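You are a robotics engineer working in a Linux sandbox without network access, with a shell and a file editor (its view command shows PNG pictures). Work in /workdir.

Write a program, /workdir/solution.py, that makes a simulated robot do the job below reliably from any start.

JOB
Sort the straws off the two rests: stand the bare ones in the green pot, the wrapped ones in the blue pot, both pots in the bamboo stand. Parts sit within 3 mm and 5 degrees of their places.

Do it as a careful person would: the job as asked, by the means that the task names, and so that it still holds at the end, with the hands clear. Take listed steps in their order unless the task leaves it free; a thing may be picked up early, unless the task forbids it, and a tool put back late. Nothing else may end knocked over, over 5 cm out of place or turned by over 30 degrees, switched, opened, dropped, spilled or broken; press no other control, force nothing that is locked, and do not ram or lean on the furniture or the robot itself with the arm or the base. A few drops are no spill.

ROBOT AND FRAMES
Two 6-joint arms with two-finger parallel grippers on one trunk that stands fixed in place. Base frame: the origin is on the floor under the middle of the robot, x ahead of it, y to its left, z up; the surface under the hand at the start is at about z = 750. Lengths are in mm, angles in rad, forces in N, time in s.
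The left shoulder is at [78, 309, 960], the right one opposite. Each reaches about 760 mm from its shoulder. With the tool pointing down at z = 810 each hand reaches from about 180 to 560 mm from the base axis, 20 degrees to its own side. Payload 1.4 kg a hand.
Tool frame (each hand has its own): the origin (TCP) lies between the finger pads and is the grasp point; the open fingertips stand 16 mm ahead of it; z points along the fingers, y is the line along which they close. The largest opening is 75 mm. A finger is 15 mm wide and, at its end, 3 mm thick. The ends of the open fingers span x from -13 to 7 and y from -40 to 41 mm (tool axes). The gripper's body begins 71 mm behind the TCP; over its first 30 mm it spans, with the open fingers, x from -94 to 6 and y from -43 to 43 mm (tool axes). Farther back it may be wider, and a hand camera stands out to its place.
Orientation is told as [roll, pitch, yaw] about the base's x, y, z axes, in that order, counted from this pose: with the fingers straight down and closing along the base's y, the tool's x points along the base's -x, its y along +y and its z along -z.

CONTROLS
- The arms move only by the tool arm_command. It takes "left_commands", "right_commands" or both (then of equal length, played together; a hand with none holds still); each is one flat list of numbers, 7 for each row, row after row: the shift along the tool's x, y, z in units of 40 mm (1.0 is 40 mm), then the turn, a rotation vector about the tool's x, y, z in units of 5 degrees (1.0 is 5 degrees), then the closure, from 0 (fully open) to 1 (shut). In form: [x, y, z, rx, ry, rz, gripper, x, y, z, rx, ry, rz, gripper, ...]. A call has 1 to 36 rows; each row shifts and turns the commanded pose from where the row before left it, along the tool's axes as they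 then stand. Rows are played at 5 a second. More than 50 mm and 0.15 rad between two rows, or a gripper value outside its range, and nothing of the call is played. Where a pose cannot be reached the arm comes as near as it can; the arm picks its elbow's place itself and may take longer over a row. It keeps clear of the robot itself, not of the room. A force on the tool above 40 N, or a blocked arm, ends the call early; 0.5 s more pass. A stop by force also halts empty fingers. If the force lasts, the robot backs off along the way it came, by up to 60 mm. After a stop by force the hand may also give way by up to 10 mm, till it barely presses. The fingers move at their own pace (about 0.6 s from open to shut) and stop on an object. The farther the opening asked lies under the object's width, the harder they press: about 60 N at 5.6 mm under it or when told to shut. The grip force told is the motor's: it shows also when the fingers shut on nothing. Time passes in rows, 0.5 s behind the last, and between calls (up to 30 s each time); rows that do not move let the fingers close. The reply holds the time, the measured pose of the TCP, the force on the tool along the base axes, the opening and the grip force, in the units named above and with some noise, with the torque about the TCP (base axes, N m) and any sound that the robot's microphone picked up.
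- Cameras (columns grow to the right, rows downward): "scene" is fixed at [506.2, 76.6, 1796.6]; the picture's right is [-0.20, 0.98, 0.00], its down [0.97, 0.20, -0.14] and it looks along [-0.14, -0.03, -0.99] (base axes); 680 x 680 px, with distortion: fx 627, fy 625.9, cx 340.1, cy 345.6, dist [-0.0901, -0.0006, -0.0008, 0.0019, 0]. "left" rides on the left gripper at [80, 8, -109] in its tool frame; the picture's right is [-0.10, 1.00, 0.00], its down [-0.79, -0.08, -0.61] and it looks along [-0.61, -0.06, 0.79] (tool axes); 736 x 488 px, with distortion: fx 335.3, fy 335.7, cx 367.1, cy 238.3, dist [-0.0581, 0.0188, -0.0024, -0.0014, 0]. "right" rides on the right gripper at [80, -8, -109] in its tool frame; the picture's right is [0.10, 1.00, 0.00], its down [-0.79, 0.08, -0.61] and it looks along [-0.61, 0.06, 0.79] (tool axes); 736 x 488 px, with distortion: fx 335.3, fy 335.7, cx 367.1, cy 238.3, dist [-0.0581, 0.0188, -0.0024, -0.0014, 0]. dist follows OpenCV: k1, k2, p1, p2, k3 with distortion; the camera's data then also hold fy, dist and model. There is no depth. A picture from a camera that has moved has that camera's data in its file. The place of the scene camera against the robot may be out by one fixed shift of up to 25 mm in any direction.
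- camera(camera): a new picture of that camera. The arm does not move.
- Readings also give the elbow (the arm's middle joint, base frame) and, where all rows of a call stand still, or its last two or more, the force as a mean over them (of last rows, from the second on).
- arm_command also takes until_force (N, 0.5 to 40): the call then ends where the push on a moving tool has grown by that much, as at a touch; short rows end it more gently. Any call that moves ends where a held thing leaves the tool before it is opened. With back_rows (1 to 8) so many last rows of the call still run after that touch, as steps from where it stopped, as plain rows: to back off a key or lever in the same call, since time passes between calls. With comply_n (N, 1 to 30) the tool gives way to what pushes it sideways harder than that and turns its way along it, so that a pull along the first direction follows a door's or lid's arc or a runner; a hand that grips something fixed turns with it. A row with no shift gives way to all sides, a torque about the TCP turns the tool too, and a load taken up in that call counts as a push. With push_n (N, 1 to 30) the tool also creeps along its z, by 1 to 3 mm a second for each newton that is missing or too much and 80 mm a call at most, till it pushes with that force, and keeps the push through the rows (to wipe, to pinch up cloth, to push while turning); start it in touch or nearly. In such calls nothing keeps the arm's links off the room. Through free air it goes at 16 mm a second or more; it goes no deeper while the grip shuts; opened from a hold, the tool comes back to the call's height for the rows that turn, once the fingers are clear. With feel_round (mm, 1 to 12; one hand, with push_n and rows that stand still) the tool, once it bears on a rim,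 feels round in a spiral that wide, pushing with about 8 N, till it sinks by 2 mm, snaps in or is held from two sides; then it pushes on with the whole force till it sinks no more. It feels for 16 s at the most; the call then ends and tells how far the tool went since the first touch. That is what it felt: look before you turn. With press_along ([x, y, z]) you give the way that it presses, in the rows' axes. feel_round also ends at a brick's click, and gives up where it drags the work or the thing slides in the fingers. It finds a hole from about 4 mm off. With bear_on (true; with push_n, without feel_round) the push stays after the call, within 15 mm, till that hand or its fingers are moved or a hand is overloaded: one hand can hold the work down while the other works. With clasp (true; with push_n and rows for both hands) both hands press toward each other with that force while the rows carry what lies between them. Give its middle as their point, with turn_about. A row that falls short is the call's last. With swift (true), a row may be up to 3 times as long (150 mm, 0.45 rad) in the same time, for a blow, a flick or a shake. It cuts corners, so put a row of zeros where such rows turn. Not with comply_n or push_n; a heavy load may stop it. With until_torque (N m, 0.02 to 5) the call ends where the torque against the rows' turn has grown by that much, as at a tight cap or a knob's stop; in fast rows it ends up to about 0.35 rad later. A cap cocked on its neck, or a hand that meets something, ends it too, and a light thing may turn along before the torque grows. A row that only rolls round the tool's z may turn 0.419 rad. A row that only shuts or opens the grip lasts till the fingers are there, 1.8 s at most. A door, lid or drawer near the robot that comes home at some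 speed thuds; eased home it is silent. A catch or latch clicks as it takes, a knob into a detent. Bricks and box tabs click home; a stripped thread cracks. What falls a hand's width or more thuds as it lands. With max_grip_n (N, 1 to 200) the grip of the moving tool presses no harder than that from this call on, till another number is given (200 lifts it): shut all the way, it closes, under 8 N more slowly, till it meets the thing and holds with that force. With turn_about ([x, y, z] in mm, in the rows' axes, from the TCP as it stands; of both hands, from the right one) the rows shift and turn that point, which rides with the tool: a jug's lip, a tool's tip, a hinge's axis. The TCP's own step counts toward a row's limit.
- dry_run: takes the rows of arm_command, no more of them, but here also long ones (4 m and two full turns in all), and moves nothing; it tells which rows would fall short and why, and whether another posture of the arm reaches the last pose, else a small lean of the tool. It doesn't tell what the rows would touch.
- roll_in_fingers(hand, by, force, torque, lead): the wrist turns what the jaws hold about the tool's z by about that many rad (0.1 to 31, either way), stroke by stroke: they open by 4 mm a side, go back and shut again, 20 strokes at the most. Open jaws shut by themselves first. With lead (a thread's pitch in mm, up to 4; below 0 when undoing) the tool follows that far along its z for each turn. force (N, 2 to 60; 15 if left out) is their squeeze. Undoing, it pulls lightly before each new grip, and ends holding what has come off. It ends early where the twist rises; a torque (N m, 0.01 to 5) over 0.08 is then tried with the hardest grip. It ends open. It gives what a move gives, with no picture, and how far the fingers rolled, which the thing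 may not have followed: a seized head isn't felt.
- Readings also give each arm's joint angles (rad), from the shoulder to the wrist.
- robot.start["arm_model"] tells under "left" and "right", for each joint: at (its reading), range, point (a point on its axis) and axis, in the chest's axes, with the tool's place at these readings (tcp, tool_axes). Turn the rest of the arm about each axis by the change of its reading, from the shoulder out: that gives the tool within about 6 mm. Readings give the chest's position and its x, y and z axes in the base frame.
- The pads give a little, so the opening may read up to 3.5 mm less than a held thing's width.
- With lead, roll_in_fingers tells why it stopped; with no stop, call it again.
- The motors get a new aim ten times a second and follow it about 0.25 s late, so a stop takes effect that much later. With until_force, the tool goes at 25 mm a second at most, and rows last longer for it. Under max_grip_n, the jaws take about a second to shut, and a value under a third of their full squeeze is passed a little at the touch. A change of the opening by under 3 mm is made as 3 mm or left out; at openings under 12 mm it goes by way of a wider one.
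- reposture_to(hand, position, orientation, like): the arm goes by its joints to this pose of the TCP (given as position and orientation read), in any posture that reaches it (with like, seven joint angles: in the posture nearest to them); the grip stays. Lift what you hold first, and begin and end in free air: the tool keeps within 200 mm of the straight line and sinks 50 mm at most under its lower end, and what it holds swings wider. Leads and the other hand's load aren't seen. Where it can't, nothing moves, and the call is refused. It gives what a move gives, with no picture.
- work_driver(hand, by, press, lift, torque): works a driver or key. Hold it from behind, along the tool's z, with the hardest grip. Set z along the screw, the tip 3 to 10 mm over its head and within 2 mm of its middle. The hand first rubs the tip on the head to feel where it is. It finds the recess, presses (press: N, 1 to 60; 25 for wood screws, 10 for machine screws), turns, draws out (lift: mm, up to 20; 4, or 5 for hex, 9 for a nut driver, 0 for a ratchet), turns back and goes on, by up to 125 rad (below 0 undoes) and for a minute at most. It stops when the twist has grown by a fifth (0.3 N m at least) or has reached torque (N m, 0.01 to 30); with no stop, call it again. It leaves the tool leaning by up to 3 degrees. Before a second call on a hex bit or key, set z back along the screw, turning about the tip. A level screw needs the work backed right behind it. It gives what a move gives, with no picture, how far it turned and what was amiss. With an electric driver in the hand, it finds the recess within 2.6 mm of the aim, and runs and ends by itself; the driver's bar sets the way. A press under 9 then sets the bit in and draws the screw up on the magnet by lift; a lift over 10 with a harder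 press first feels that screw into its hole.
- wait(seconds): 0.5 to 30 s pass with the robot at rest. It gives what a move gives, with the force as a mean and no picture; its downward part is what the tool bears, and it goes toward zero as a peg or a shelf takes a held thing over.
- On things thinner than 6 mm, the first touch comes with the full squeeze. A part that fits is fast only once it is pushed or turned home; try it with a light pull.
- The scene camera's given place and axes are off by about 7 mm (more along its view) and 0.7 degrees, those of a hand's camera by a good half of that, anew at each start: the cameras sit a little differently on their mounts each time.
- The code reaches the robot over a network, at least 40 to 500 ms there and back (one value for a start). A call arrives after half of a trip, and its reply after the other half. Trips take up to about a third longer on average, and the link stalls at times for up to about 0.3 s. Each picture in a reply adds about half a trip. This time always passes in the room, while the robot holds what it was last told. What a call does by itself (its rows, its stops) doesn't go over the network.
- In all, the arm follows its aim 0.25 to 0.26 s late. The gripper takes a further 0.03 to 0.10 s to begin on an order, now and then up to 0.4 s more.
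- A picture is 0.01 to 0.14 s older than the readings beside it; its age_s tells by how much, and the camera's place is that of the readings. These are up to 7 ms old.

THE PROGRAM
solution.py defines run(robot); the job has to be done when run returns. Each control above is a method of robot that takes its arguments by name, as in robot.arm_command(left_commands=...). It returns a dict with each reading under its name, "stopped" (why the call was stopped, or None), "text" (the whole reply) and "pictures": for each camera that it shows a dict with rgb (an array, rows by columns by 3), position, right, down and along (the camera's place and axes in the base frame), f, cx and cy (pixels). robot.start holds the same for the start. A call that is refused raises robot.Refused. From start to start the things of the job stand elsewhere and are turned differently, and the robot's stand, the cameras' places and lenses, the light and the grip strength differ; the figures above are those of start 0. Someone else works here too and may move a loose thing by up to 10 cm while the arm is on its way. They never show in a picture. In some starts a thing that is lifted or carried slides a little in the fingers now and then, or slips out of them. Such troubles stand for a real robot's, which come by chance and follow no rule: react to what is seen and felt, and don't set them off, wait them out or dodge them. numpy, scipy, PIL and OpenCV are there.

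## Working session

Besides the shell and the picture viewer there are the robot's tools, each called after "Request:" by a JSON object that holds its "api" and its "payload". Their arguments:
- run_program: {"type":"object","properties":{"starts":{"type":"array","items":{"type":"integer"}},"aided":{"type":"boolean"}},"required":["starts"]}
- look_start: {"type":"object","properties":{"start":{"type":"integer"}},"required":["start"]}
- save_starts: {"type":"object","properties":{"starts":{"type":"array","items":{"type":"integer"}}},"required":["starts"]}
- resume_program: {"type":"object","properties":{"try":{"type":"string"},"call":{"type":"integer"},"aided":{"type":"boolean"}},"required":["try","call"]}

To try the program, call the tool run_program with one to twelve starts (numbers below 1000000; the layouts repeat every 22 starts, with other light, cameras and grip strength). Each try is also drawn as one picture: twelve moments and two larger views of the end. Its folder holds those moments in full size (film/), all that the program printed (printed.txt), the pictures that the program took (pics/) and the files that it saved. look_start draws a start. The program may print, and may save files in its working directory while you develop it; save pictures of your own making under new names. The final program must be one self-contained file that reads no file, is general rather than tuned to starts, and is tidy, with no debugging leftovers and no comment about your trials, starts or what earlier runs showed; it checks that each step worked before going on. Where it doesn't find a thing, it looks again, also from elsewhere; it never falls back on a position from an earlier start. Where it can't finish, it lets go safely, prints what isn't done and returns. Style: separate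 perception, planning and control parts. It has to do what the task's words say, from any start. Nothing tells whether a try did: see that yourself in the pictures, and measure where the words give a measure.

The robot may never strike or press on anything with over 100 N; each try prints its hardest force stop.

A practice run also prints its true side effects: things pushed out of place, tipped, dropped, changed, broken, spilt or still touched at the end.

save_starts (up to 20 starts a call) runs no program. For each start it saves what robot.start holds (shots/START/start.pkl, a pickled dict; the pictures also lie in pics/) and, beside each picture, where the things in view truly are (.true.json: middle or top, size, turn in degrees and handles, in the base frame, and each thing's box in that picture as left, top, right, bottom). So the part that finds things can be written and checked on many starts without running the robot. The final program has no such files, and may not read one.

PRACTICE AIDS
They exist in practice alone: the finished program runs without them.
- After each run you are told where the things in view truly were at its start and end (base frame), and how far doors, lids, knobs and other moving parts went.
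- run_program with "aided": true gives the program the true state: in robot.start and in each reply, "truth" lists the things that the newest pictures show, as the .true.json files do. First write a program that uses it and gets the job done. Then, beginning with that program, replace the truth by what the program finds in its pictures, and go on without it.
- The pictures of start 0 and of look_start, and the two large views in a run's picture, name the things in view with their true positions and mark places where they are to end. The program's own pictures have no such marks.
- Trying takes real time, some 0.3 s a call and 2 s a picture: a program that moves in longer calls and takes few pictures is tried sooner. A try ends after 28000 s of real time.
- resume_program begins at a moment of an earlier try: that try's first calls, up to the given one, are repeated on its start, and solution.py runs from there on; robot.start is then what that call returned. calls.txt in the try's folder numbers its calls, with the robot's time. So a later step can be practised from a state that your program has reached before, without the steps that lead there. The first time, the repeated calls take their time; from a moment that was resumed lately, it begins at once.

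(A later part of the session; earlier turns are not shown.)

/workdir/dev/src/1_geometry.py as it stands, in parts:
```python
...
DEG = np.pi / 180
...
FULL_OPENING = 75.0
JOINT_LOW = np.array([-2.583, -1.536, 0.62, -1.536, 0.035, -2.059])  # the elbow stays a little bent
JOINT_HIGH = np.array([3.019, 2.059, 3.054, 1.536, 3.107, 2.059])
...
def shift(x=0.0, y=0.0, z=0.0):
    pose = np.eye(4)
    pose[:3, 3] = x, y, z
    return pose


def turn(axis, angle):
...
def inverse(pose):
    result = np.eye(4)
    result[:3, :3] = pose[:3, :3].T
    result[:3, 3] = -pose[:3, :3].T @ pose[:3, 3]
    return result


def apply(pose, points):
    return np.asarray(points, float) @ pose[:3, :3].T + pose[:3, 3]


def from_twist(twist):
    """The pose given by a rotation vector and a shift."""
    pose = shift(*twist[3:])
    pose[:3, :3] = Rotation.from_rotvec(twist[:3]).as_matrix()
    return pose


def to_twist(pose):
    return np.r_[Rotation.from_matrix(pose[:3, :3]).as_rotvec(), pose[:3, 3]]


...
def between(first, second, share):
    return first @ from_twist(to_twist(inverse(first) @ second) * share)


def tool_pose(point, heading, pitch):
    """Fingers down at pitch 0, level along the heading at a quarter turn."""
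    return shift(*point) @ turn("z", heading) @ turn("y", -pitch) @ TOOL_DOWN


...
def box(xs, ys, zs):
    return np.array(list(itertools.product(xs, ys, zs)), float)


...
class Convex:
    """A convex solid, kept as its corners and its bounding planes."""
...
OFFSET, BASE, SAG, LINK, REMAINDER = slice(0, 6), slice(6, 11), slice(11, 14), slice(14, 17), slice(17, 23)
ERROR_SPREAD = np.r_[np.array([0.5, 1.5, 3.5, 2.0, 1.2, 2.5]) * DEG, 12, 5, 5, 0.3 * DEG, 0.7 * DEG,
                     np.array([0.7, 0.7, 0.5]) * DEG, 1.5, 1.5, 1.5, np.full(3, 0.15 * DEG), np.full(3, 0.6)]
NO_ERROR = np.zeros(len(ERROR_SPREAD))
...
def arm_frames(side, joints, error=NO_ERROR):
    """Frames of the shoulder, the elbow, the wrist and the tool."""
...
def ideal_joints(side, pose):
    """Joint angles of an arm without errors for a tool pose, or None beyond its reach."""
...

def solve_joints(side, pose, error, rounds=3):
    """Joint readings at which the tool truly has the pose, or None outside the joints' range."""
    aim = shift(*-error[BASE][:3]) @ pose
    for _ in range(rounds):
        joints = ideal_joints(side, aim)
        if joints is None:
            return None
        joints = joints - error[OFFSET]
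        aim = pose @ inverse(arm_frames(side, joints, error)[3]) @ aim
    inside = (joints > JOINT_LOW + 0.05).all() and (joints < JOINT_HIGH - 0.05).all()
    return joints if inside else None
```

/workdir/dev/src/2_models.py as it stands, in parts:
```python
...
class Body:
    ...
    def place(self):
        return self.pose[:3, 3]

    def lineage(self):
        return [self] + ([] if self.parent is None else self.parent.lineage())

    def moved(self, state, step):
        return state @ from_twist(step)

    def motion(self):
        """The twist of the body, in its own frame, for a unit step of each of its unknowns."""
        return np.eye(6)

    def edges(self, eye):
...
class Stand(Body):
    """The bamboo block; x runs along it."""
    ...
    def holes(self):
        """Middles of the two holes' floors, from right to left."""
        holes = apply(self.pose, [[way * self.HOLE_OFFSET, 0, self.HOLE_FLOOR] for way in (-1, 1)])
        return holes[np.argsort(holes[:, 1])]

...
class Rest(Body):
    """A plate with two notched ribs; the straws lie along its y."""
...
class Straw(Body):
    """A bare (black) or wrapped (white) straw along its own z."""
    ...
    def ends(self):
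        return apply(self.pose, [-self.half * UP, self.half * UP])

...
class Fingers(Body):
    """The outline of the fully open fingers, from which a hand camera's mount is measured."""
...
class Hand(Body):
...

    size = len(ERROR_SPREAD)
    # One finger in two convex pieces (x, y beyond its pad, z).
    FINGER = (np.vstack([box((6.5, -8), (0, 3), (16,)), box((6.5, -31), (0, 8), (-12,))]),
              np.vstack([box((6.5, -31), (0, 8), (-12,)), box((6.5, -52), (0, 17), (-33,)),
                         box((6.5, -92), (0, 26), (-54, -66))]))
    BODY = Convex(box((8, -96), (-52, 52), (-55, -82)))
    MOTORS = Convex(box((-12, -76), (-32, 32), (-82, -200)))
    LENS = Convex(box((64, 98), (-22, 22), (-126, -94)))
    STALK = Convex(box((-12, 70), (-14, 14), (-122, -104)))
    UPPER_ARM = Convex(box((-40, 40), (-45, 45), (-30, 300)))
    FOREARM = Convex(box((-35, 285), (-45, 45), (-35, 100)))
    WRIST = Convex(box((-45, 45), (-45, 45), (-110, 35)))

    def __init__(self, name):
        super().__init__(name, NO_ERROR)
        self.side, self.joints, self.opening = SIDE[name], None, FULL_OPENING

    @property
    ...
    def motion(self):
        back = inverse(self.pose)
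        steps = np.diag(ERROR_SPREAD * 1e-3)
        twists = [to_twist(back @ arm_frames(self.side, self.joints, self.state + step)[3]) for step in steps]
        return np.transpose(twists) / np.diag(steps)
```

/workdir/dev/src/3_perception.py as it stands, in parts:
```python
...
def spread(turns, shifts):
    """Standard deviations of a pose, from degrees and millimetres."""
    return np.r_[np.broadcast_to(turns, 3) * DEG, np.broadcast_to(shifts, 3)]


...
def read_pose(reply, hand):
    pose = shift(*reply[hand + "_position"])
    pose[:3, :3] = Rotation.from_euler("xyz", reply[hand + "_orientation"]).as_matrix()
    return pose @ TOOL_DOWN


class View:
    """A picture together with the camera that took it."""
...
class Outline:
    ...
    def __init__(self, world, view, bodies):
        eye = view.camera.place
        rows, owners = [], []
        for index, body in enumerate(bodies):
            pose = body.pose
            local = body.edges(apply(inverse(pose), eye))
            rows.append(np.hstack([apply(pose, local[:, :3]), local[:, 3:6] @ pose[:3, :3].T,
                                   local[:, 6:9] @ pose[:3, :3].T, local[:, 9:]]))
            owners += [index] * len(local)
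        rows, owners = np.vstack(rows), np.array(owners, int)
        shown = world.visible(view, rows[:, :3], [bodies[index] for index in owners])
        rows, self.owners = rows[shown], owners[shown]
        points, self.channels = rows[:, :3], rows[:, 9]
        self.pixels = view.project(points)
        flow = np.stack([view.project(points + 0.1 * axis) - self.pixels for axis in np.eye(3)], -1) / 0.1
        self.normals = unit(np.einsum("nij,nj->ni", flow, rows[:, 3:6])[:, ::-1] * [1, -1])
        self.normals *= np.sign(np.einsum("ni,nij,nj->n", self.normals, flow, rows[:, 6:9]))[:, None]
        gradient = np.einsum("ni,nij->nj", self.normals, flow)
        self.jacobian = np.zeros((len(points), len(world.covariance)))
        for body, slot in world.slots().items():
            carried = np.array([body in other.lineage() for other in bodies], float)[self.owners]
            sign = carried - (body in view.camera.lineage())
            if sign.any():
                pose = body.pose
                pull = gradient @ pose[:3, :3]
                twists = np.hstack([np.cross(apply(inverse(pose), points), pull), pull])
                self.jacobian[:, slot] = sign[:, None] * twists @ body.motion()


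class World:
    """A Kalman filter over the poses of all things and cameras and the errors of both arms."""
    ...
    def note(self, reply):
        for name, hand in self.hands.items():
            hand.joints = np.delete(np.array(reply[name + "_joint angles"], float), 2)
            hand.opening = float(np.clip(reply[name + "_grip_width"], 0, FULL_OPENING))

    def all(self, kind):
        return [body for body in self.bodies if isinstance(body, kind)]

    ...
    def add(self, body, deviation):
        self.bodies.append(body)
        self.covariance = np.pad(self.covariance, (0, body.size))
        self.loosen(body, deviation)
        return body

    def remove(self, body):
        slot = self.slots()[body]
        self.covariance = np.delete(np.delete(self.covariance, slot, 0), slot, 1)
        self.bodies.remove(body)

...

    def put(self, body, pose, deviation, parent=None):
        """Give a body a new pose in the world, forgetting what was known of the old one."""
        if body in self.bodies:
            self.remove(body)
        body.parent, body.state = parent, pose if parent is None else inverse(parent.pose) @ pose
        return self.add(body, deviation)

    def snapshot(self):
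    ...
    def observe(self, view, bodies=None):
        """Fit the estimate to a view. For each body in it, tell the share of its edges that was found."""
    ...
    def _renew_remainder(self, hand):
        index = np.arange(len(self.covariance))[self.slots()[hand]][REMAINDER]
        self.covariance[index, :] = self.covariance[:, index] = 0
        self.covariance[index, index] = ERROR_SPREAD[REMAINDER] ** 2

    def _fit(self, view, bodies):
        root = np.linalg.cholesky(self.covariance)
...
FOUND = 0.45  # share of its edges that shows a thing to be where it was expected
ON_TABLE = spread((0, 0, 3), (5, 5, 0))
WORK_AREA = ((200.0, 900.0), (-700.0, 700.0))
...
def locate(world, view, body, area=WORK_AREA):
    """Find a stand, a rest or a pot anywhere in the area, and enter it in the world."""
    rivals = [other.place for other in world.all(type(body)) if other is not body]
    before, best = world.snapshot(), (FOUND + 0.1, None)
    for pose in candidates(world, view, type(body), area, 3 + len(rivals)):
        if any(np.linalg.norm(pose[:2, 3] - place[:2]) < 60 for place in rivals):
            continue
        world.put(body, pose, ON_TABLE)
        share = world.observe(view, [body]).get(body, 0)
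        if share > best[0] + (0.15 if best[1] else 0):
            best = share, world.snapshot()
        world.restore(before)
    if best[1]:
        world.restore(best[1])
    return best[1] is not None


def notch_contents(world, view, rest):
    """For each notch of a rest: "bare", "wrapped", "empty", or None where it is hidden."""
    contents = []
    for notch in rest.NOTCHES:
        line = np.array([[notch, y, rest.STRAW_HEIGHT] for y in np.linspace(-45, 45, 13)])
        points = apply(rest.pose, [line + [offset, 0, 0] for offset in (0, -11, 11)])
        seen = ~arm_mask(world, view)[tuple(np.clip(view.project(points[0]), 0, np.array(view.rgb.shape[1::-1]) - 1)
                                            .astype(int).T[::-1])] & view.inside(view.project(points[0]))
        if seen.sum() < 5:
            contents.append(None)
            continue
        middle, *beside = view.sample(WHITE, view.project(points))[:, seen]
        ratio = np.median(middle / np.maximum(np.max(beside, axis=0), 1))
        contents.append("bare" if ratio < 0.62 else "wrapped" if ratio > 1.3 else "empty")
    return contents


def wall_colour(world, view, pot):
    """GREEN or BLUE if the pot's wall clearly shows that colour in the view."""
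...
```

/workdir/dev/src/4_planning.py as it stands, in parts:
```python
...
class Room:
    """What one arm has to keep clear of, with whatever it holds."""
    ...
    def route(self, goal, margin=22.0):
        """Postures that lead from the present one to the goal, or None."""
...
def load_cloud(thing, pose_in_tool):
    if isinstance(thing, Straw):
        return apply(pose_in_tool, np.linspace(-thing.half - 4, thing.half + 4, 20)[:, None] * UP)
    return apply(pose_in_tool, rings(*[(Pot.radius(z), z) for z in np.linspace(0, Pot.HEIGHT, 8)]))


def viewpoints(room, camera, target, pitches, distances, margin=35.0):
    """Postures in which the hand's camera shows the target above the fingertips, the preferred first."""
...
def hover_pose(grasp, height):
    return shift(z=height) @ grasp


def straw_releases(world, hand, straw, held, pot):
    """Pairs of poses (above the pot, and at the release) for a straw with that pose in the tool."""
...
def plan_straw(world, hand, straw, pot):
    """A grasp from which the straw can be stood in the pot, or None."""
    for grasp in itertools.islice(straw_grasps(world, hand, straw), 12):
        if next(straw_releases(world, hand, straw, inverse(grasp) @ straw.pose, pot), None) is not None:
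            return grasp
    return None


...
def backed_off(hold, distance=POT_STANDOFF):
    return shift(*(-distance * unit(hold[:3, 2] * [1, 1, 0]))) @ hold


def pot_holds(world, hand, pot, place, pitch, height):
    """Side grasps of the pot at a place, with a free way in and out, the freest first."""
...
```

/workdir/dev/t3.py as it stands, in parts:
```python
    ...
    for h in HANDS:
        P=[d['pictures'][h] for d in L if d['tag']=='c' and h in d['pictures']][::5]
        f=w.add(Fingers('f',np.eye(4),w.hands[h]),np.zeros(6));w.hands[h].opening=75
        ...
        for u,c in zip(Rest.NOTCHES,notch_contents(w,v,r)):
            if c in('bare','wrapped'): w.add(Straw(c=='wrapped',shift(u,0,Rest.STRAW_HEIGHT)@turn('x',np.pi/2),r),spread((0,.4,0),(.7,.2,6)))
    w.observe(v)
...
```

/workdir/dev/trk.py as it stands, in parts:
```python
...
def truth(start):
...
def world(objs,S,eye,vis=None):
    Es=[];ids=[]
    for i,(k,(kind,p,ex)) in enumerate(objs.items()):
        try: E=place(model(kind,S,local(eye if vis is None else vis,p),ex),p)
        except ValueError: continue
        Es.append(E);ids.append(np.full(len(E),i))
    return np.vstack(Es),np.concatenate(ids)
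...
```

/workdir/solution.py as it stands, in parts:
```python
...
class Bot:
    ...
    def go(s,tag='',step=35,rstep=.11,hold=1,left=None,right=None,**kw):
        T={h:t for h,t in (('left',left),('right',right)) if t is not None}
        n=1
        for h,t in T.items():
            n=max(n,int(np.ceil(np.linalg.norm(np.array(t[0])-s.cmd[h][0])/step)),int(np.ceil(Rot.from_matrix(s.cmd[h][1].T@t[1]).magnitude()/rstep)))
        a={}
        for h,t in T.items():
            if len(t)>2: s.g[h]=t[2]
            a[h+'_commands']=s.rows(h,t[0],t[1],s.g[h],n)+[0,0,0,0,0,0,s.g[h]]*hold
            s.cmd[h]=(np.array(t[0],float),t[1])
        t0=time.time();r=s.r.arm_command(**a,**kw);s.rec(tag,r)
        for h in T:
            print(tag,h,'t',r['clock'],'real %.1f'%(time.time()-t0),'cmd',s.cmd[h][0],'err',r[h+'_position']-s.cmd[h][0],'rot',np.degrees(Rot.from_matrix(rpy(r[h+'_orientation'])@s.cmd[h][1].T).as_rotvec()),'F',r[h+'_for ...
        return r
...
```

View /workdir/view/a.png

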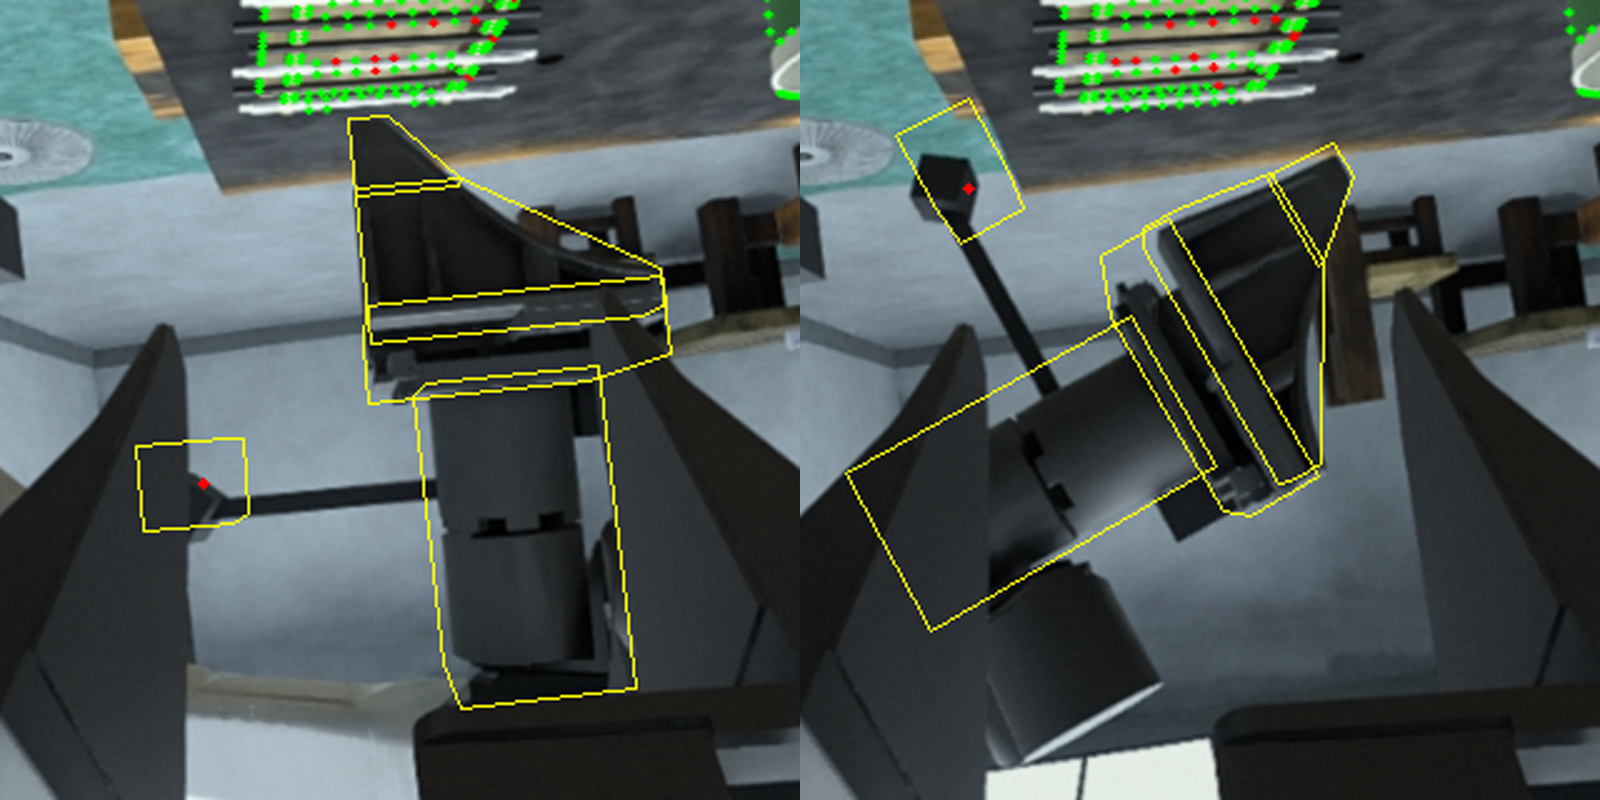

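```bash
cd /workdir/dev/src; python - <<'E'
import re
def sub(f,a,b):
    s=open(f).read();assert s.count(a)==1,(f,a,s.count(a));open(f,'w').write(s.replace(a,b))
sub('2_models.py','''        return state @ from_twist(step)

    def motion(self):
        """The twist of the body, in its own frame, for a unit step of each of its unknowns."""
        return np.eye(6)
''','''        pose = shift(*(state[:3, 3] + step[3:]))
        pose[:3, :3] = Rotation.from_rotvec(step[:3]).as_matrix() @ state[:3, :3]
        return pose

    def motion(self):
        """The body's turn and shift, along the world's axes, for a unit step of each of its unknowns."""
        return np.eye(6) if self.parent is None else np.kron(np.eye(2), self.parent.pose[:3, :3])
''')
sub('2_models.py','''        back = inverse(self.pose)
        steps = np.diag(ERROR_SPREAD * 1e-3)
        twists = [to_twist(back @ arm_frames(self.side, self.joints, self.state + step)[3]) for step in steps]
        return np.transpose(twists) / np.diag(steps)
''','''        pose, steps = self.pose, np.diag(ERROR_SPREAD * 1e-3)
        twists = [to_twist(inverse(pose) @ arm_frames(self.side, self.joints, self.state + step)[3]) for step in steps]
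        return np.kron(np.eye(2), pose[:3, :3]) @ np.transpose(twists) / np.diag(steps)
''')
sub('2_models.py','''    LENS = Convex(box((64, 98), (-22, 22), (-126, -94)))
    STALK = Convex(box((-12, 70), (-14, 14), (-122, -104)))
''','''    LENS = Convex(apply(shift(80, 0, -109) @ turn("y", -37.6 * DEG), box((-12, 12), (-21, 21), (-22, 1))))
    STALK = Convex(box((-12, 80), (-12, 12), (-124, -112)))
''')
sub('3_perception.py','''                pose = body.pose
                pull = gradient @ pose[:3, :3]
                twists = np.hstack([np.cross(apply(inverse(pose), points), pull), pull])
''','''                twists = np.hstack([np.cross(points - body.place, gradient), gradient])
''')
sub('3_perception.py','''        self.covariance[index, index] = ERROR_SPREAD[REMAINDER] ** 2
''','''        self.covariance[index, index] = ERROR_SPREAD[REMAINDER] ** 2
        hand.state = np.r_[hand.state[:REMAINDER.start], NO_ERROR[REMAINDER]]
''')
sub('3_perception.py','"bare" if ratio < 0.62','"bare" if ratio < 0.78')
E
cd ..; sed -i 's/spread((0,.4,0),(.7,.2,6))/spread((0,0,.4),(.7,6,.2))/' t3.py; python t3.py
cd src; cat > 5_control.py <<'E'
# ============================================================================
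# Control: moving the arms and working the grippers
# ============================================================================


class Trouble(Exception):
    """A step did not work out."""


class Arm:
    """Turns true poses into rows of arm_command, and closes the loop on the readings."""

    def __init__(self, robot, world, name):
        self.robot, self.world, self.name = robot, world, name
        self.hand, self.camera = world.hands[name], world.cameras[name]
        self.reply = robot.start
        self.command = read_pose(robot.start, name)
        self.closure = 0.0

    @property
    def width(self):
        return self.reply[self.name + "_grip_width"]

    def play(self, poses, **options):
        """Send commanded poses, one to a row; raise Trouble if the robot stops early."""
        for first in range(0, len(poses), 36):
            rows = []
            for pose in poses[first:first + 36]:
                twist = to_twist(inverse(self.command) @ pose)
                rows += [*(twist[3:] / 40), *(twist[:3] / (5 * DEG)), self.closure]
                self.command = pose
            self.reply = self.robot.arm_command(**{self.name + "_commands": [float(x) for x in rows]}, **options)
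            self.world.note(self.reply)
            measured = read_pose(self.reply, self.name)
            lag = to_twist(inverse(measured) @ self.command)
            if self.reply["stopped"] or np.linalg.norm(lag[3:]) > 10 or np.linalg.norm(lag[:3]) > 3 * DEG:
                self.command = measured
            if self.reply["stopped"]:
                raise Trouble(f"the {self.name} arm stopped: {self.reply['stopped']}")

    def _commanded(self, joints):
        return arm_frames(self.hand.side, joints)[3]

    @staticmethod
    def _shares(first, second, pace):
        """Shares of a stretch, easing in and out, with about the pace in mm to a row."""
        twist = to_twist(inverse(first) @ second)
        count = int(np.ceil(max(np.linalg.norm(twist[3:]), 330 * np.linalg.norm(twist[:3])) / pace)) + 1
        even = np.arange(1, count + 1) / count
        return (even + even * even * (3 - 2 * even)) / 2

    def travel(self, postures, pace=28.0):
        """Go through the postures, straight in joint space."""
        poses, start = [], ideal_joints(self.hand.side, self.command)
        start = self.hand.joints if start is None else start
        for goal in postures:
            shares = self._shares(self._commanded(start), self._commanded(goal), pace)
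            while True:
                stretch = [self._commanded(start + share * (goal - start)) for share in shares]
                steps = np.array([to_twist(inverse(a) @ b) for a, b in zip([self._commanded(start)] + stretch, stretch)])
                if np.linalg.norm(steps[:, 3:], axis=1).max() < 44 and np.linalg.norm(steps[:, :3], axis=1).max() < 0.135:
                    break
                shares = np.interp(np.linspace(0, len(shares), len(shares) + 4)[1:], np.arange(len(shares) + 1), np.r_[0, shares])
            poses += stretch + stretch[-1:]
            start = goal
        self.play(poses)

    def glide(self, *goals, pace=16.0, **options):
        """Move the tool in straight lines through true poses, keeping the present lead of the command."""
        lead = inverse(self._commanded(self.hand.joints)) @ self.command
        poses, start = [], self.command
        for goal in goals:
            joints = solve_joints(self.hand.side, goal, self.hand.state, margin=0.0)
            if joints is None:
                raise Trouble(f"the {self.name} arm cannot reach its goal")
            end = self._commanded(joints) @ lead
            poses += [between(start, end, share) for share in self._shares(start, end, pace)] + [end]
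            start = end
        self.play(poses, **options)

    def miss(self, goal):
        """How far the tool truly is from a pose: shift along the tool's axes and turn."""
        twist = to_twist(inverse(self.hand.pose) @ goal)
        return twist[3:], np.linalg.norm(twist[:3])

    def settle(self, goal, tolerance):
        for _ in range(4):
            offset, angle = self.miss(goal)
            if (abs(offset) < tolerance).all() and angle < 1.5 * DEG:
                break
            self.glide(goal)

    def open(self, opening):
        self.closure = 1 - opening / FULL_OPENING
        self.play([self.command] * 2)

    def shut(self, force):
        self.closure = 1.0
        self.play([self.command] * 5, max_grip_n=force)


E
python - <<'E'
def sub(f,a,b):
    s=open(f).read();assert s.count(a)==1,(f,a,s.count(a));open(f,'w').write(s.replace(a,b))
sub('1_geometry.py','def solve_joints(side, pose, error, rounds=3):','def solve_joints(side, pose, error, margin=0.06):')
sub('1_geometry.py','for _ in range(rounds):','for _ in range(3):')
sub('1_geometry.py','(joints > JOINT_LOW + 0.05).all() and (joints < JOINT_HIGH - 0.05).all()','(joints > JOINT_LOW + margin).all() and (joints < JOINT_HIGH - margin).all()')
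sub('1_geometry.py','[-2.583, -1.536, 0.62,','[-2.583, -1.536, 0.52,')
E
```

```text
left dict_values([np.float64(1.0)]) [-0.04  0.07 -0.02 -2.54 -1.3  -4.49]
right dict_values([np.float64(1.0)]) [ 0.01  0.01  0.21 -4.31 -0.02 -2.48]
14 left [-0.87 -3.44  0.22  5.03  4.44 -0.94] [1.  1.  1.  0.8 0.9 0.6 0.9 1.  0.9 1.  1. ] 0.3
17 left [-0.16  0.07 -0.04  0.31 -2.06  2.49] [1.  1.  0.9 0.8 0.9 0.6 0.9 0.9 0.7 1.  1.  1.  1.  1.  1. ] 0.2
20 left [-0.08  0.04  0.02  1.54 -0.74 -0.32] [1.  1.  1.  1.  1.  1.  0.9 1. ] 0.2
23 left [-0.11  0.04 -0.29  0.89  0.43  0.82] [1. 1.] 0.2
26 left [ 0.18  0.06  0.45 -0.   -0.77 -0.67] [1.  1.  1.  0.9 1.  1.  0.8 0.5] 0.2
29 left [ 0.04 -0.12 -0.37 -0.55  1.28 -0.02] [1.  1.  1.  1.  1.  0.9 0.9 1.  1. ] 0.2
32 left [ 0.03  0.03  0.06  0.02 -0.33  0.14] [1.  0.8 1.  1.  1.  1.  1.  1.  1.  1. ] 0.2
stand  [440.15  23.55] ('stand', array([-4.85,  3.55]))
r1  [ 477.08 -266.24] ('restR', array([-4.92,  3.76]))
r2  [481.76 301.51] ('restL', array([-5.24,  4.51]))
p1 2 [660.08 -47.26] ('green', array([-4.92,  3.74]))
p2 3 [620.77 121.44] ('blue', array([-4.23,  3.44]))
[ 0.   0.2  0.  -1.7  0.3  0.  -1.6  0.6  0.1  0.3 -1.1  0.4 -0.1  0.8 -0.4  0.   0.7 -1.3  1.1 -1.7  0.5  0.4 -0.2]
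[ 0.5  0.5 -0.   1.6  0.7 -0.3  0.8  0.9 -0.2 -0.2 -1.5  0.6  0.6  1.7 -0.7  0.4  0.2  0.2  1.5  0.5  0.9 -0.3  0.6]
left dict_values([np.float64(0.9625)]) [-0.07 -0.09  0.05  3.21  2.14 -2.58]
right dict_values([np.float64(0.9875)]) [ 0.05  0.1  -0.15  0.46  1.32  2.97]
14 left [ 0.01 -0.32  1.36 -6.96 14.27  0.15] [1.  1.  1.  1.  1.  1.  1.  0.8 0.9 0.8] 0.3
17 left [-0.27  0.12  0.22 -0.73  0.95  0.2 ] [1.  0.9 1.  1.  1.  1.  1.  1.  1.  0.8 0.9 0.6 0.9 0.9 0.6] 0.2
20 left [-0.08  0.08 -0.05  0.48  0.44  0.34] [1.  1.  1.  0.9 1.  1.  1. ] 0.2
23 left [-0.02  0.29 -0.32  1.89  1.    0.8 ] [1. 1. 1.] 0.2
26 left [ 0.1   0.08  0.43 -0.3  -0.87  0.16] [1.  1.  1.  1.  1.  0.8 0.5] 0.2
29 left [-0.01 -0.13 -0.1  -0.75  0.98 -0.85] [1. 1. 1. 1. 1. 1. 1. 1. 1.] 0.2
32 left [-0.    0.04 -0.06 -0.08 -0.16 -0.4 ] [1. 1. 1. 1. 1. 1. 1. 1. 1.] 0.2
stand  [457.3   33.11] ('stand', array([12.3 , 13.11]))
r1  [479.04 310.53] ('restL', array([ 9.04, 13.53]))
r2  [ 482.76 -282.2 ] ('restR', array([15.76, 13.8 ]))
p1 3 [633.25  67.49] ('blue', array([12.25, 15.49]))
p2 2 [656.75 -84.26] ('green', array([13.75, 15.74]))
[-1.1  0.1  0.  -0.1  0.1 -0.8  0.7  1.5 -0.   0.5 -1.1  0.6  0.3  1.3  0.1  0.5 -0.8 -0.8  0.7 -0.2 -0.2  0.   0.2]
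[ 1.2  0.5  0.1  2.2 -0.2 -0.6  3.   1.9 -0.4 -0.1 -1.2  0.4 -0.   1.4 -0.8  0.3  0.2  0.6  1.3  1.   0.2 -0.8  0. ]
left dict_values([np.float64(0.975)]) [-0.37 -0.05  0.02  2.71 -1.11 -2.61]
right dict_values([np.float64(1.0)]) [-0.26  0.19  0.23  2.46 -4.31 -3.91]
14 left [ -0.78   0.4    1.71 -22.5    7.46  -0.1 ] [1.  0.9 1.  0.9 1.  0.9 1.  1.  1.  0.8 0.9 0.7] 0.3
17 left [-0.43  0.    0.12 -1.11  3.02 -2.31] [1.  1.  1.  1.  1.  1.  1.  1.  1.  0.8 0.9 0.6 0.9 0.9 0.6] 0.2
20 left [-0.04  0.27 -0.08  1.79  0.05  1.01] [1. 1. 1. 1. 1. 1. 1. 1.] 0.2
23 left [ 0.11  0.12 -0.19  1.05  1.22  0.68] [1. 1. 1. 1.] 0.2
26 left [-0.07  0.01  0.35 -0.31 -1.54 -0.21] [1.  1.  1.  1.  1.  1.  1.  0.8 0.6] 0.2
29 left [ 0.03  0.08 -0.28 -1.08  1.51  0.42] [1.  1.  1.  1.  1.  0.6 1.  1.  1.  1. ] 0.2
32 left [ 0.01  0.09  0.05  0.93 -0.07  0.28] [1. 1. 1. 1.] 0.2
stand  [470.24  24.01] ('green', array([-107.76,   90.01]))
r1  [445.53 262.45] ('restL', array([24.53,  4.45]))
r2  [ 489.62 -264.02] ('restR', array([26.62,  3.98]))
p1 3 [658.24  75.12] ('blue', array([25.24,  5.12]))
p2 2 [603.49 -61.34] ('green', array([25.49,  4.66]))
[-0.1  0.2  0.1  0.2  0.8 -0.7  2.3  0.  -0.3  0.4 -1.2  0.4  0.3  1.1 -0.4  0.6  0.6 -0.7  1.3 -0.9  0.6  0.2  0.2]
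[-0.   0.  -0.  -0.6 -0.8 -0.1  1.8  0.3 -0.1 -0.8 -0.6  0.4  0.1  0.9  0.   0.1 -0.1  0.1  0.6  0.7  0.3 -0.1  0.3]
```

```bash
cd /workdir/dev; cat > ed.py <<'E'
def sub(f,a,b):
    f='/workdir/dev/src/'+f if not f.startswith('/') else f
    s=open(f).read();assert s.count(a)==1,(f,a,s.count(a));open(f,'w').write(s.replace(a,b))
E
python - <<'E'
from ed import sub
sub('3_perception.py','''    def put(self, body, pose, deviation, parent=None):
        """Give a body a new pose in the world, forgetting what was known of the old one."""
        if body in self.bodies:
            self.remove(body)
        body.parent, body.state = parent, pose if parent is None else inverse(parent.pose) @ pose
        return self.add(body, deviation)
''','''    def put(self, body, pose, deviation, parent=None, source=None):
        """Give a body a new pose. It shares the errors of the source: the camera or hand that told the pose."""
        if body in self.bodies:
            self.remove(body)
        body.parent, body.state = parent, pose if parent is None else inverse(parent.pose) @ pose
        self.add(body, deviation)
        slots, sharing = self.slots(), np.eye(len(self.covariance))
        for link in source.lineage() if source else []:
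            motion = link.motion()
            motion[3:] += np.cross(motion[:3].T, body.place - link.place).T
            sharing[slots[body], slots[link]] = motion * (deviation > 0)[:, None]
        self.covariance = sharing @ self.covariance @ sharing.T
        return body
''')
sub('3_perception.py','world.put(body, pose, ON_TABLE)','world.put(body, pose, ON_TABLE, source=view.camera)')
sub('3_perception.py','ON_TABLE = spread((0, 0, 3), (5, 5, 0))','ON_TABLE = spread((0, 0, 3), (6, 6, 0))\nIN_NOTCH = spread((0.1, 0, 0.4), (0.7, 6, 0.2))')
E
python t3.py | grep -v left
cat > build.py <<'E'
import glob,sys
s=''.join(open(f).read() for f in sorted(glob.glob('/workdir/dev/src/*.py')))
s=s.rstrip('\n')+'\n'
for x in sys.argv[1:]: s+='\n\n'+open('/workdir/dev/'+x).read()
open('/workdir/solution.py','w').write(s)
E
cat > harness.py <<'E'
import pickle,sys,traceback,time
np.set_printoptions(precision=1,suppress=True,linewidth=170)
LOG=open('dev.txt','w')
def log(*a): print(*a,file=LOG,flush=True)
class Tap:
    def __init__(s,robot):
        s.r=robot;s.start=robot.start;s.Refused=robot.Refused;s.log=[];s.truth=None;s.rec('start',{},robot.start)
    def rec(s,name,args,r):
        d={k:v for k,v in r.items() if k!='pictures'};d['pictures']={}
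        for c,p in r.get('pictures',{}).items():
            p=dict(p);p['png']=cv2.imencode('.png',p.pop('rgb'))[1];d['pictures'][c]=p
        d['call']=name;d['args']=args;s.log.append(d)
        if 'truth' in r and r['pictures']: s.truth=r['truth']['things'] if isinstance(r['truth'],dict) else r['truth']
        extra=[l for l in r['text'].split('\n') if not l.startswith(('left_','right_','clock','chest','truth')) and l.strip()]
        if name=='arm_command' and (extra or r['stopped']): log('   #',len(s.log)-1,r['stopped'],extra)
    def __getattr__(s,name):
        def f(**a):
            r=getattr(s.r,name)(**a);s.rec(name,a,r);return r
        return f
def run(robot):
    tap=Tap(robot)
    try: main(tap)
    except Exception: log(traceback.format_exc());print(traceback.format_exc()[-600:])
    finally: pickle.dump(tap.log,open('log.pkl','wb'))
E
cat > x1.py <<'E'
def main(robot):
    w=World(robot.start);A={h:Arm(robot,w,h) for h in HANDS}
    def look(c): return View(robot.camera(camera=c)['pictures'][c],w.cameras[c])
    def go(arm,q,load=None,ignore=()):
        r=Room(w,arm.hand,arm.hand.opening,load,ignore).route(q)
        if r is None: raise Trouble('no route')
        arm.travel(r)
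    def J(arm,T): return solve_joints(arm.hand.side,T,arm.hand.state)
    park={h:solve_joints(SIDE[h],tool_pose([230,SIDE[h]*540,1000],SIDE[h]*55*DEG,10*DEG),NO_ERROR) for h in HANDS}
    for h,arm in A.items():
        s=SIDE[h];P=[robot.start['pictures'][h]]
        for T in (tool_pose([380,s*330,1040],0,35*DEG),tool_pose([380,s*480,1060],s*30*DEG,60*DEG),None):
            arm.travel([park[h] if T is None else J(arm,T)]);P.append(look(h).lens)
        f=w.add(Fingers('f',np.eye(4),arm.hand),np.zeros(6))
        log(h,w.observe(View(dict(P[0],rgb=np.mean([p['rgb'] for p in P],0)),arm.camera),[f]).values());w.remove(f)
    v=look('scene')
    for b in (Stand('stand',None),Rest('r1',None),Rest('r2',None),Pot('p1',None),Pot('p2',None)): locate(w,v,b)
    for r in w.all(Rest):
        for u,c in zip(Rest.NOTCHES,notch_contents(w,v,r)):
            if c in('bare','wrapped'): w.add(Straw(c=='wrapped',shift(u,0,Rest.STRAW_HEIGHT)@turn('x',np.pi/2),r),IN_NOTCH)
    w.observe(v);stand=w.all(Stand)[0];log(len(w.all(Straw)))
    for h,arm in A.items():
        rest=max(w.all(Rest),key=lambda r:SIDE[h]*r.place[1]);mid=np.mean([p.place for p in w.all(Pot)],0)+60*UP
        for tgt,pit,dist in((rest.place,(5,15,25),(330,380)),(stand.place,(10,20),(330,380)),(mid,(40,),(400,450)),(stand.place,(45,),(380,420))):
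            q=next(viewpoints(Room(w,arm.hand,75),arm.camera,tgt,pit,dist),None)
            if q is None: log('no view');continue
            go(arm,q);v=look(h);T0=arm.hand.pose;sh=w.observe(v);log(h,to_twist(inverse(T0)@arm.hand.pose)*[57,57,57,1,1,1],np.array(list(sh.values())))
            for pot in w.all(Pot):
                if pot.colour is None: pot.colour=wall_colour(w,v,pot)
        go(arm,park[h])
    def tr(name=''):
        look('scene')
        return [(x['name'][:7],x['centre'],x['size']) for x in robot.truth if name in x['name']]
    pots={p.colour:p for p in w.all(Pot)}
    for wr in(False,True):
        pot=pots[BLUE if wr else GREEN]
        for h,arm in A.items():
            for st in [s for s in w.all(Straw) if s.wrapped==wr and isinstance(s.parent,Rest) and s.parent.place[1]*SIDE[h]>0]:
                g=plan_straw(w,arm.hand,st,pot)
                if g is None: log('no plan');continue
                rel=inverse(st.pose)@g
                arm.closure=1-STRAW_OPENING/75
                go(arm,J(arm,hover_pose(g,55)));v=look(h);T0=arm.hand.pose;sh=w.observe(v)
                log('---',len(robot.log),h,st.name,'share',sh.get(st),to_twist(inverse(T0)@arm.hand.pose)*[57,57,57,1,1,1])
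                g=st.pose@rel;arm.glide(hover_pose(g,22));arm.settle(hover_pose(g,22),[3,1,3]);arm.glide(g,pace=10);arm.settle(g,[2.5,1,2]);log('miss',arm.miss(g)[0])
                arm.shut(8);log('width',arm.width,arm.reply[h+'_finger_force'])
                w.put(st,st.pose,spread(2,2),arm.hand);held=st.state
                try:
                    arm.glide(hover_pose(g,60));log('width',arm.width);look(h)
                    c,a,r=next(straw_releases(w,arm.hand,st,held,pot))
                    go(arm,J(arm,c),load_cloud(st,held));look(h);log('width',arm.width,'expect',st.place,[t for t in tr('straw') if t[1][2]>900])
                    arm.glide(a,r);log('drop',st.ends()[:,2].min()-756)
                    arm.open(STRAW_OPENING);w.remove(st);pot.straws.append(st);arm.glide(hover_pose(backed_off(r,40),40))
                    log(tr('pot'),[t for t in [(x['centre'],x['size']) for x in robot.truth if 'straw' in x['name']] if t[0][2]>790][:1])
                except Trouble as e:
                    log(e);look(h);log(tr('straw'));w.remove(st);arm.open(STRAW_OPENING)
            go(arm,park[h])
    look('scene');log(robot.truth[:3])
    for pot,hole in zip((pots[GREEN],pots[BLUE]),stand.holes()):
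        opts=[(c,h,T) for h in HANDS for c,T in pot_holds(w,A[h].hand,pot,pot.place,65*DEG,86)]
        if not opts: log('no hold');continue
        c,h,T=min(opts,key=lambda o:o[0]);arm=A[h];arm.closure=0;rel=shift(*-pot.place)@T
        go(arm,J(arm,hover_pose(backed_off(T,78),90)));log(w.observe(look(h)).get(pot));T=shift(*pot.place)@rel
        arm.glide(hover_pose(backed_off(T),40),backed_off(T));log(w.observe(look(h)).get(pot));T=shift(*pot.place)@rel
        arm.settle(backed_off(T),[3,1,3]);arm.glide(T,pace=8);log('pot miss',arm.miss(T)[0],w.observe(look(h)).get(pot),tr('pot'))
        arm.shut(8);log('width',arm.width,tr('pot'));w.put(pot,pot.pose,spread(2,2),arm.hand);log(w.observe(look(h)).get(pot),pot.place,pot.pose[:3,2]*57)
        arm.glide(hover_pose(T,POT_LIFT),pace=8);log('width',arm.width,w.observe(look(h)).get(pot),pot.place,pot.pose[:3,2]*57,tr('pot'))
        c,T2=pot_holds(w,arm.hand,pot,hole,65*DEG,86)[0]
        def seat(z): return shift(*(hole+z*UP-apply(T2,pot.state[:3,3])))@T2
        arm.glide(seat(POT_LIFT-6));log(w.observe(look(h)).get(pot),pot.place-hole,pot.pose[:3,2]*57)
        arm.settle(seat(30),[1.5,1,2]);log(w.observe(look(h)).get(pot),pot.place-hole,tr('pot'));arm.glide(seat(0),pace=6);log(pot.place-hole,tr('pot'))
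        arm.open(75);arm.open(75);log(tr('pot'));w.put(pot,shift(*hole),spread((0,0,0),1.5),source=stand)
        T2=arm.hand.pose;arm.glide(backed_off(T2),hover_pose(backed_off(T2,78),90));look(h);go(arm,park[h])
    log(tr())
E
python build.py x1.py harness.py
```

```text
right dict_values([np.float64(1.0)]) [ 0.01  0.01  0.21 -4.31 -0.02 -2.48]
stand  [445.24  19.23] ('stand', array([ 0.24, -0.77]))
r1  [ 481.34 -270.66] ('restR', array([-0.66, -0.66]))
r2  [487.64 297.08] ('restL', array([0.64, 0.08]))
p1 2 [664.96 -52.21] ('green', array([-0.04, -1.21]))
p2 3 [626.13 116.61] ('blue', array([ 1.13, -1.39]))
[ 0.3  0.2  0.  -1.7  0.3  0.  -1.1 -0.1  0.1  0.3 -1.1  0.4 -0.1  0.8 -0.4  0.   0.7 -1.3  1.1 -1.7  0.5  0.4 -0.2]
[ 0.2  0.5 -0.   1.6  0.7 -0.3  1.2  0.3 -0.2 -0.2 -1.5  0.6  0.6  1.7 -0.7  0.4  0.2  0.2  1.4  0.5  0.9 -0.3  0.6]
right dict_values([np.float64(0.9875)]) [ 0.05  0.1  -0.15  0.46  1.32  2.97]
stand  [439.36  21.84] ('stand', array([-5.64,  1.84]))
r1  [463.41 299.07] ('restL', array([-6.59,  2.07]))
r2  [ 462.18 -293.68] ('restR', array([-4.82,  2.32]))
p1 3 [615.59  54.75] ('blue', array([-5.41,  2.75]))
p2 2 [637.82 -97.19] ('green', array([-5.18,  2.81]))
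[-0.2  0.1  0.  -0.1  0.1 -0.8 -0.6 -0.1 -0.   0.5 -1.1  0.6  0.3  1.3  0.1  0.5 -0.8 -0.8  0.7 -0.3 -0.3  0.   0.2]
[ 0.2  0.5  0.1  2.2 -0.2 -0.6  1.3  0.3 -0.4 -0.1 -1.2  0.4 -0.   1.4 -0.8  0.3  0.2  0.5  1.3  1.1  0.2 -0.8  0. ]
right dict_values([np.float64(1.0)]) [-0.26  0.19  0.23  2.46 -4.31 -3.91]
stand  [448.3   22.85] ('green', array([-129.7 ,   88.85]))
r1  [423.96 261.32] ('restL', array([2.96, 3.32]))
r2  [ 467.22 -265.2 ] ('restR', array([4.22, 2.8 ]))
p1 3 [636.38  73.67] ('blue', array([3.38, 3.67]))
p2 2 [581.42 -62.71] ('green', array([3.42, 3.29]))
[ 0.1  0.2  0.1  0.2  0.8 -0.7  0.5 -0.1 -0.3  0.4 -1.2  0.4  0.3  1.1 -0.4  0.5  0.6 -0.7  1.3 -0.8  0.6  0.2  0.2]
[-0.2  0.  -0.  -0.6 -0.8 -0.1 -0.1  0.2 -0.1 -0.8 -0.6  0.5  0.1  1.  -0.   0.1 -0.1  0.1  0.6  0.7  0.3 -0.1  0.3]
```

Request:
{"api": "run_program", "payload": {"starts": [15], "aided": true}}

```text
start 15: the program ran to its end; ended at 572 s after 265 calls; force stops 0; side effects: none; picture: runs/006_start15/film.png
truly, at the start (base frame, mm): green paper pot middle [647.0, -70.0, 824.0], turned -51.0 degrees; bare straw middle [489.0, 233.0, 771.0], turned -90.0 degrees; bare straw middle [484.0, 326.0, 771.0], turned -90.0 degrees; bare straw middle [446.0, -270.0, 771.0], turned -93.0 degrees; bare straw middle [441.0, -363.0, 771.0], turned -93.0 degrees; bare straw middle [478.0, 171.0, 771.0], turned -90.0 degrees; bare straw middle [454.0, -302.0, 771.0], turned -93.0 degrees; bare straw middle [475.0, 264.0, 771.0], turned -90.0 degrees; blue paper pot middle [670.0, 71.0, 824.0], turned 2.0 degrees; sleeved straw middle [489.0, 295.0, 772.0], turned -90.0 degrees; sleeved straw middle [454.0, -395.0, 772.0], turned -93.0 degrees; sleeved straw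 middle [481.0, 202.0, 772.0], turned -90.0 degrees; sleeved straw middle [462.0, -240.0, 772.0], turned -93.0 degrees; sleeved straw middle [453.0, -333.0, 772.0], turned -93.0 degrees; straw rest middle [451.0, -317.0, 761.0], turned -93.0 degrees; straw rest middle [483.0, 249.0, 761.0], turned -90.0 degrees
truly, at the end (base frame, mm): green paper pot middle [443.0, -93.0, 832.0], turned -82.0 degrees; bare straw middle [448.0, -112.0, 858.0], turned -159.0 degrees; bare straw middle [434.0, -113.0, 858.0], turned -145.0 degrees; bare straw middle [443.0, -108.0, 859.0], turned -92.0 degrees; bare straw middle [441.0, -115.0, 859.0], turned -98.0 degrees; bare straw middle [462.0, -108.0, 860.0], turned -158.0 degrees; bare straw middle [462.0, -90.0, 857.0], turned -88.0 degrees; bare straw middle [454.0, -107.0, 857.0], turned -146.0 degrees; blue paper pot middle [443.0, 33.0, 832.0], turned -6.0 degrees; sleeved straw middle [462.0, 42.0, 866.0], turned -125.0 degrees; sleeved straw middle [461.0, 25.0, 866.0], turned -66.0 degrees; sleeved straw middle [460.0, 12.0, 870.0], turned -100.0 degrees; sleeved straw middle [426.0, 36.0, 865.0], turned -69.0 degrees; sleeved straw middle [421.0, 29.0, 868.0], turned -69.0 degrees; straw rest middle [451.0, -317.0, 761.0], turned -93.0 degrees; straw rest middle [483.0, 248.0, 761.0], turned -90.0 degrees
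```

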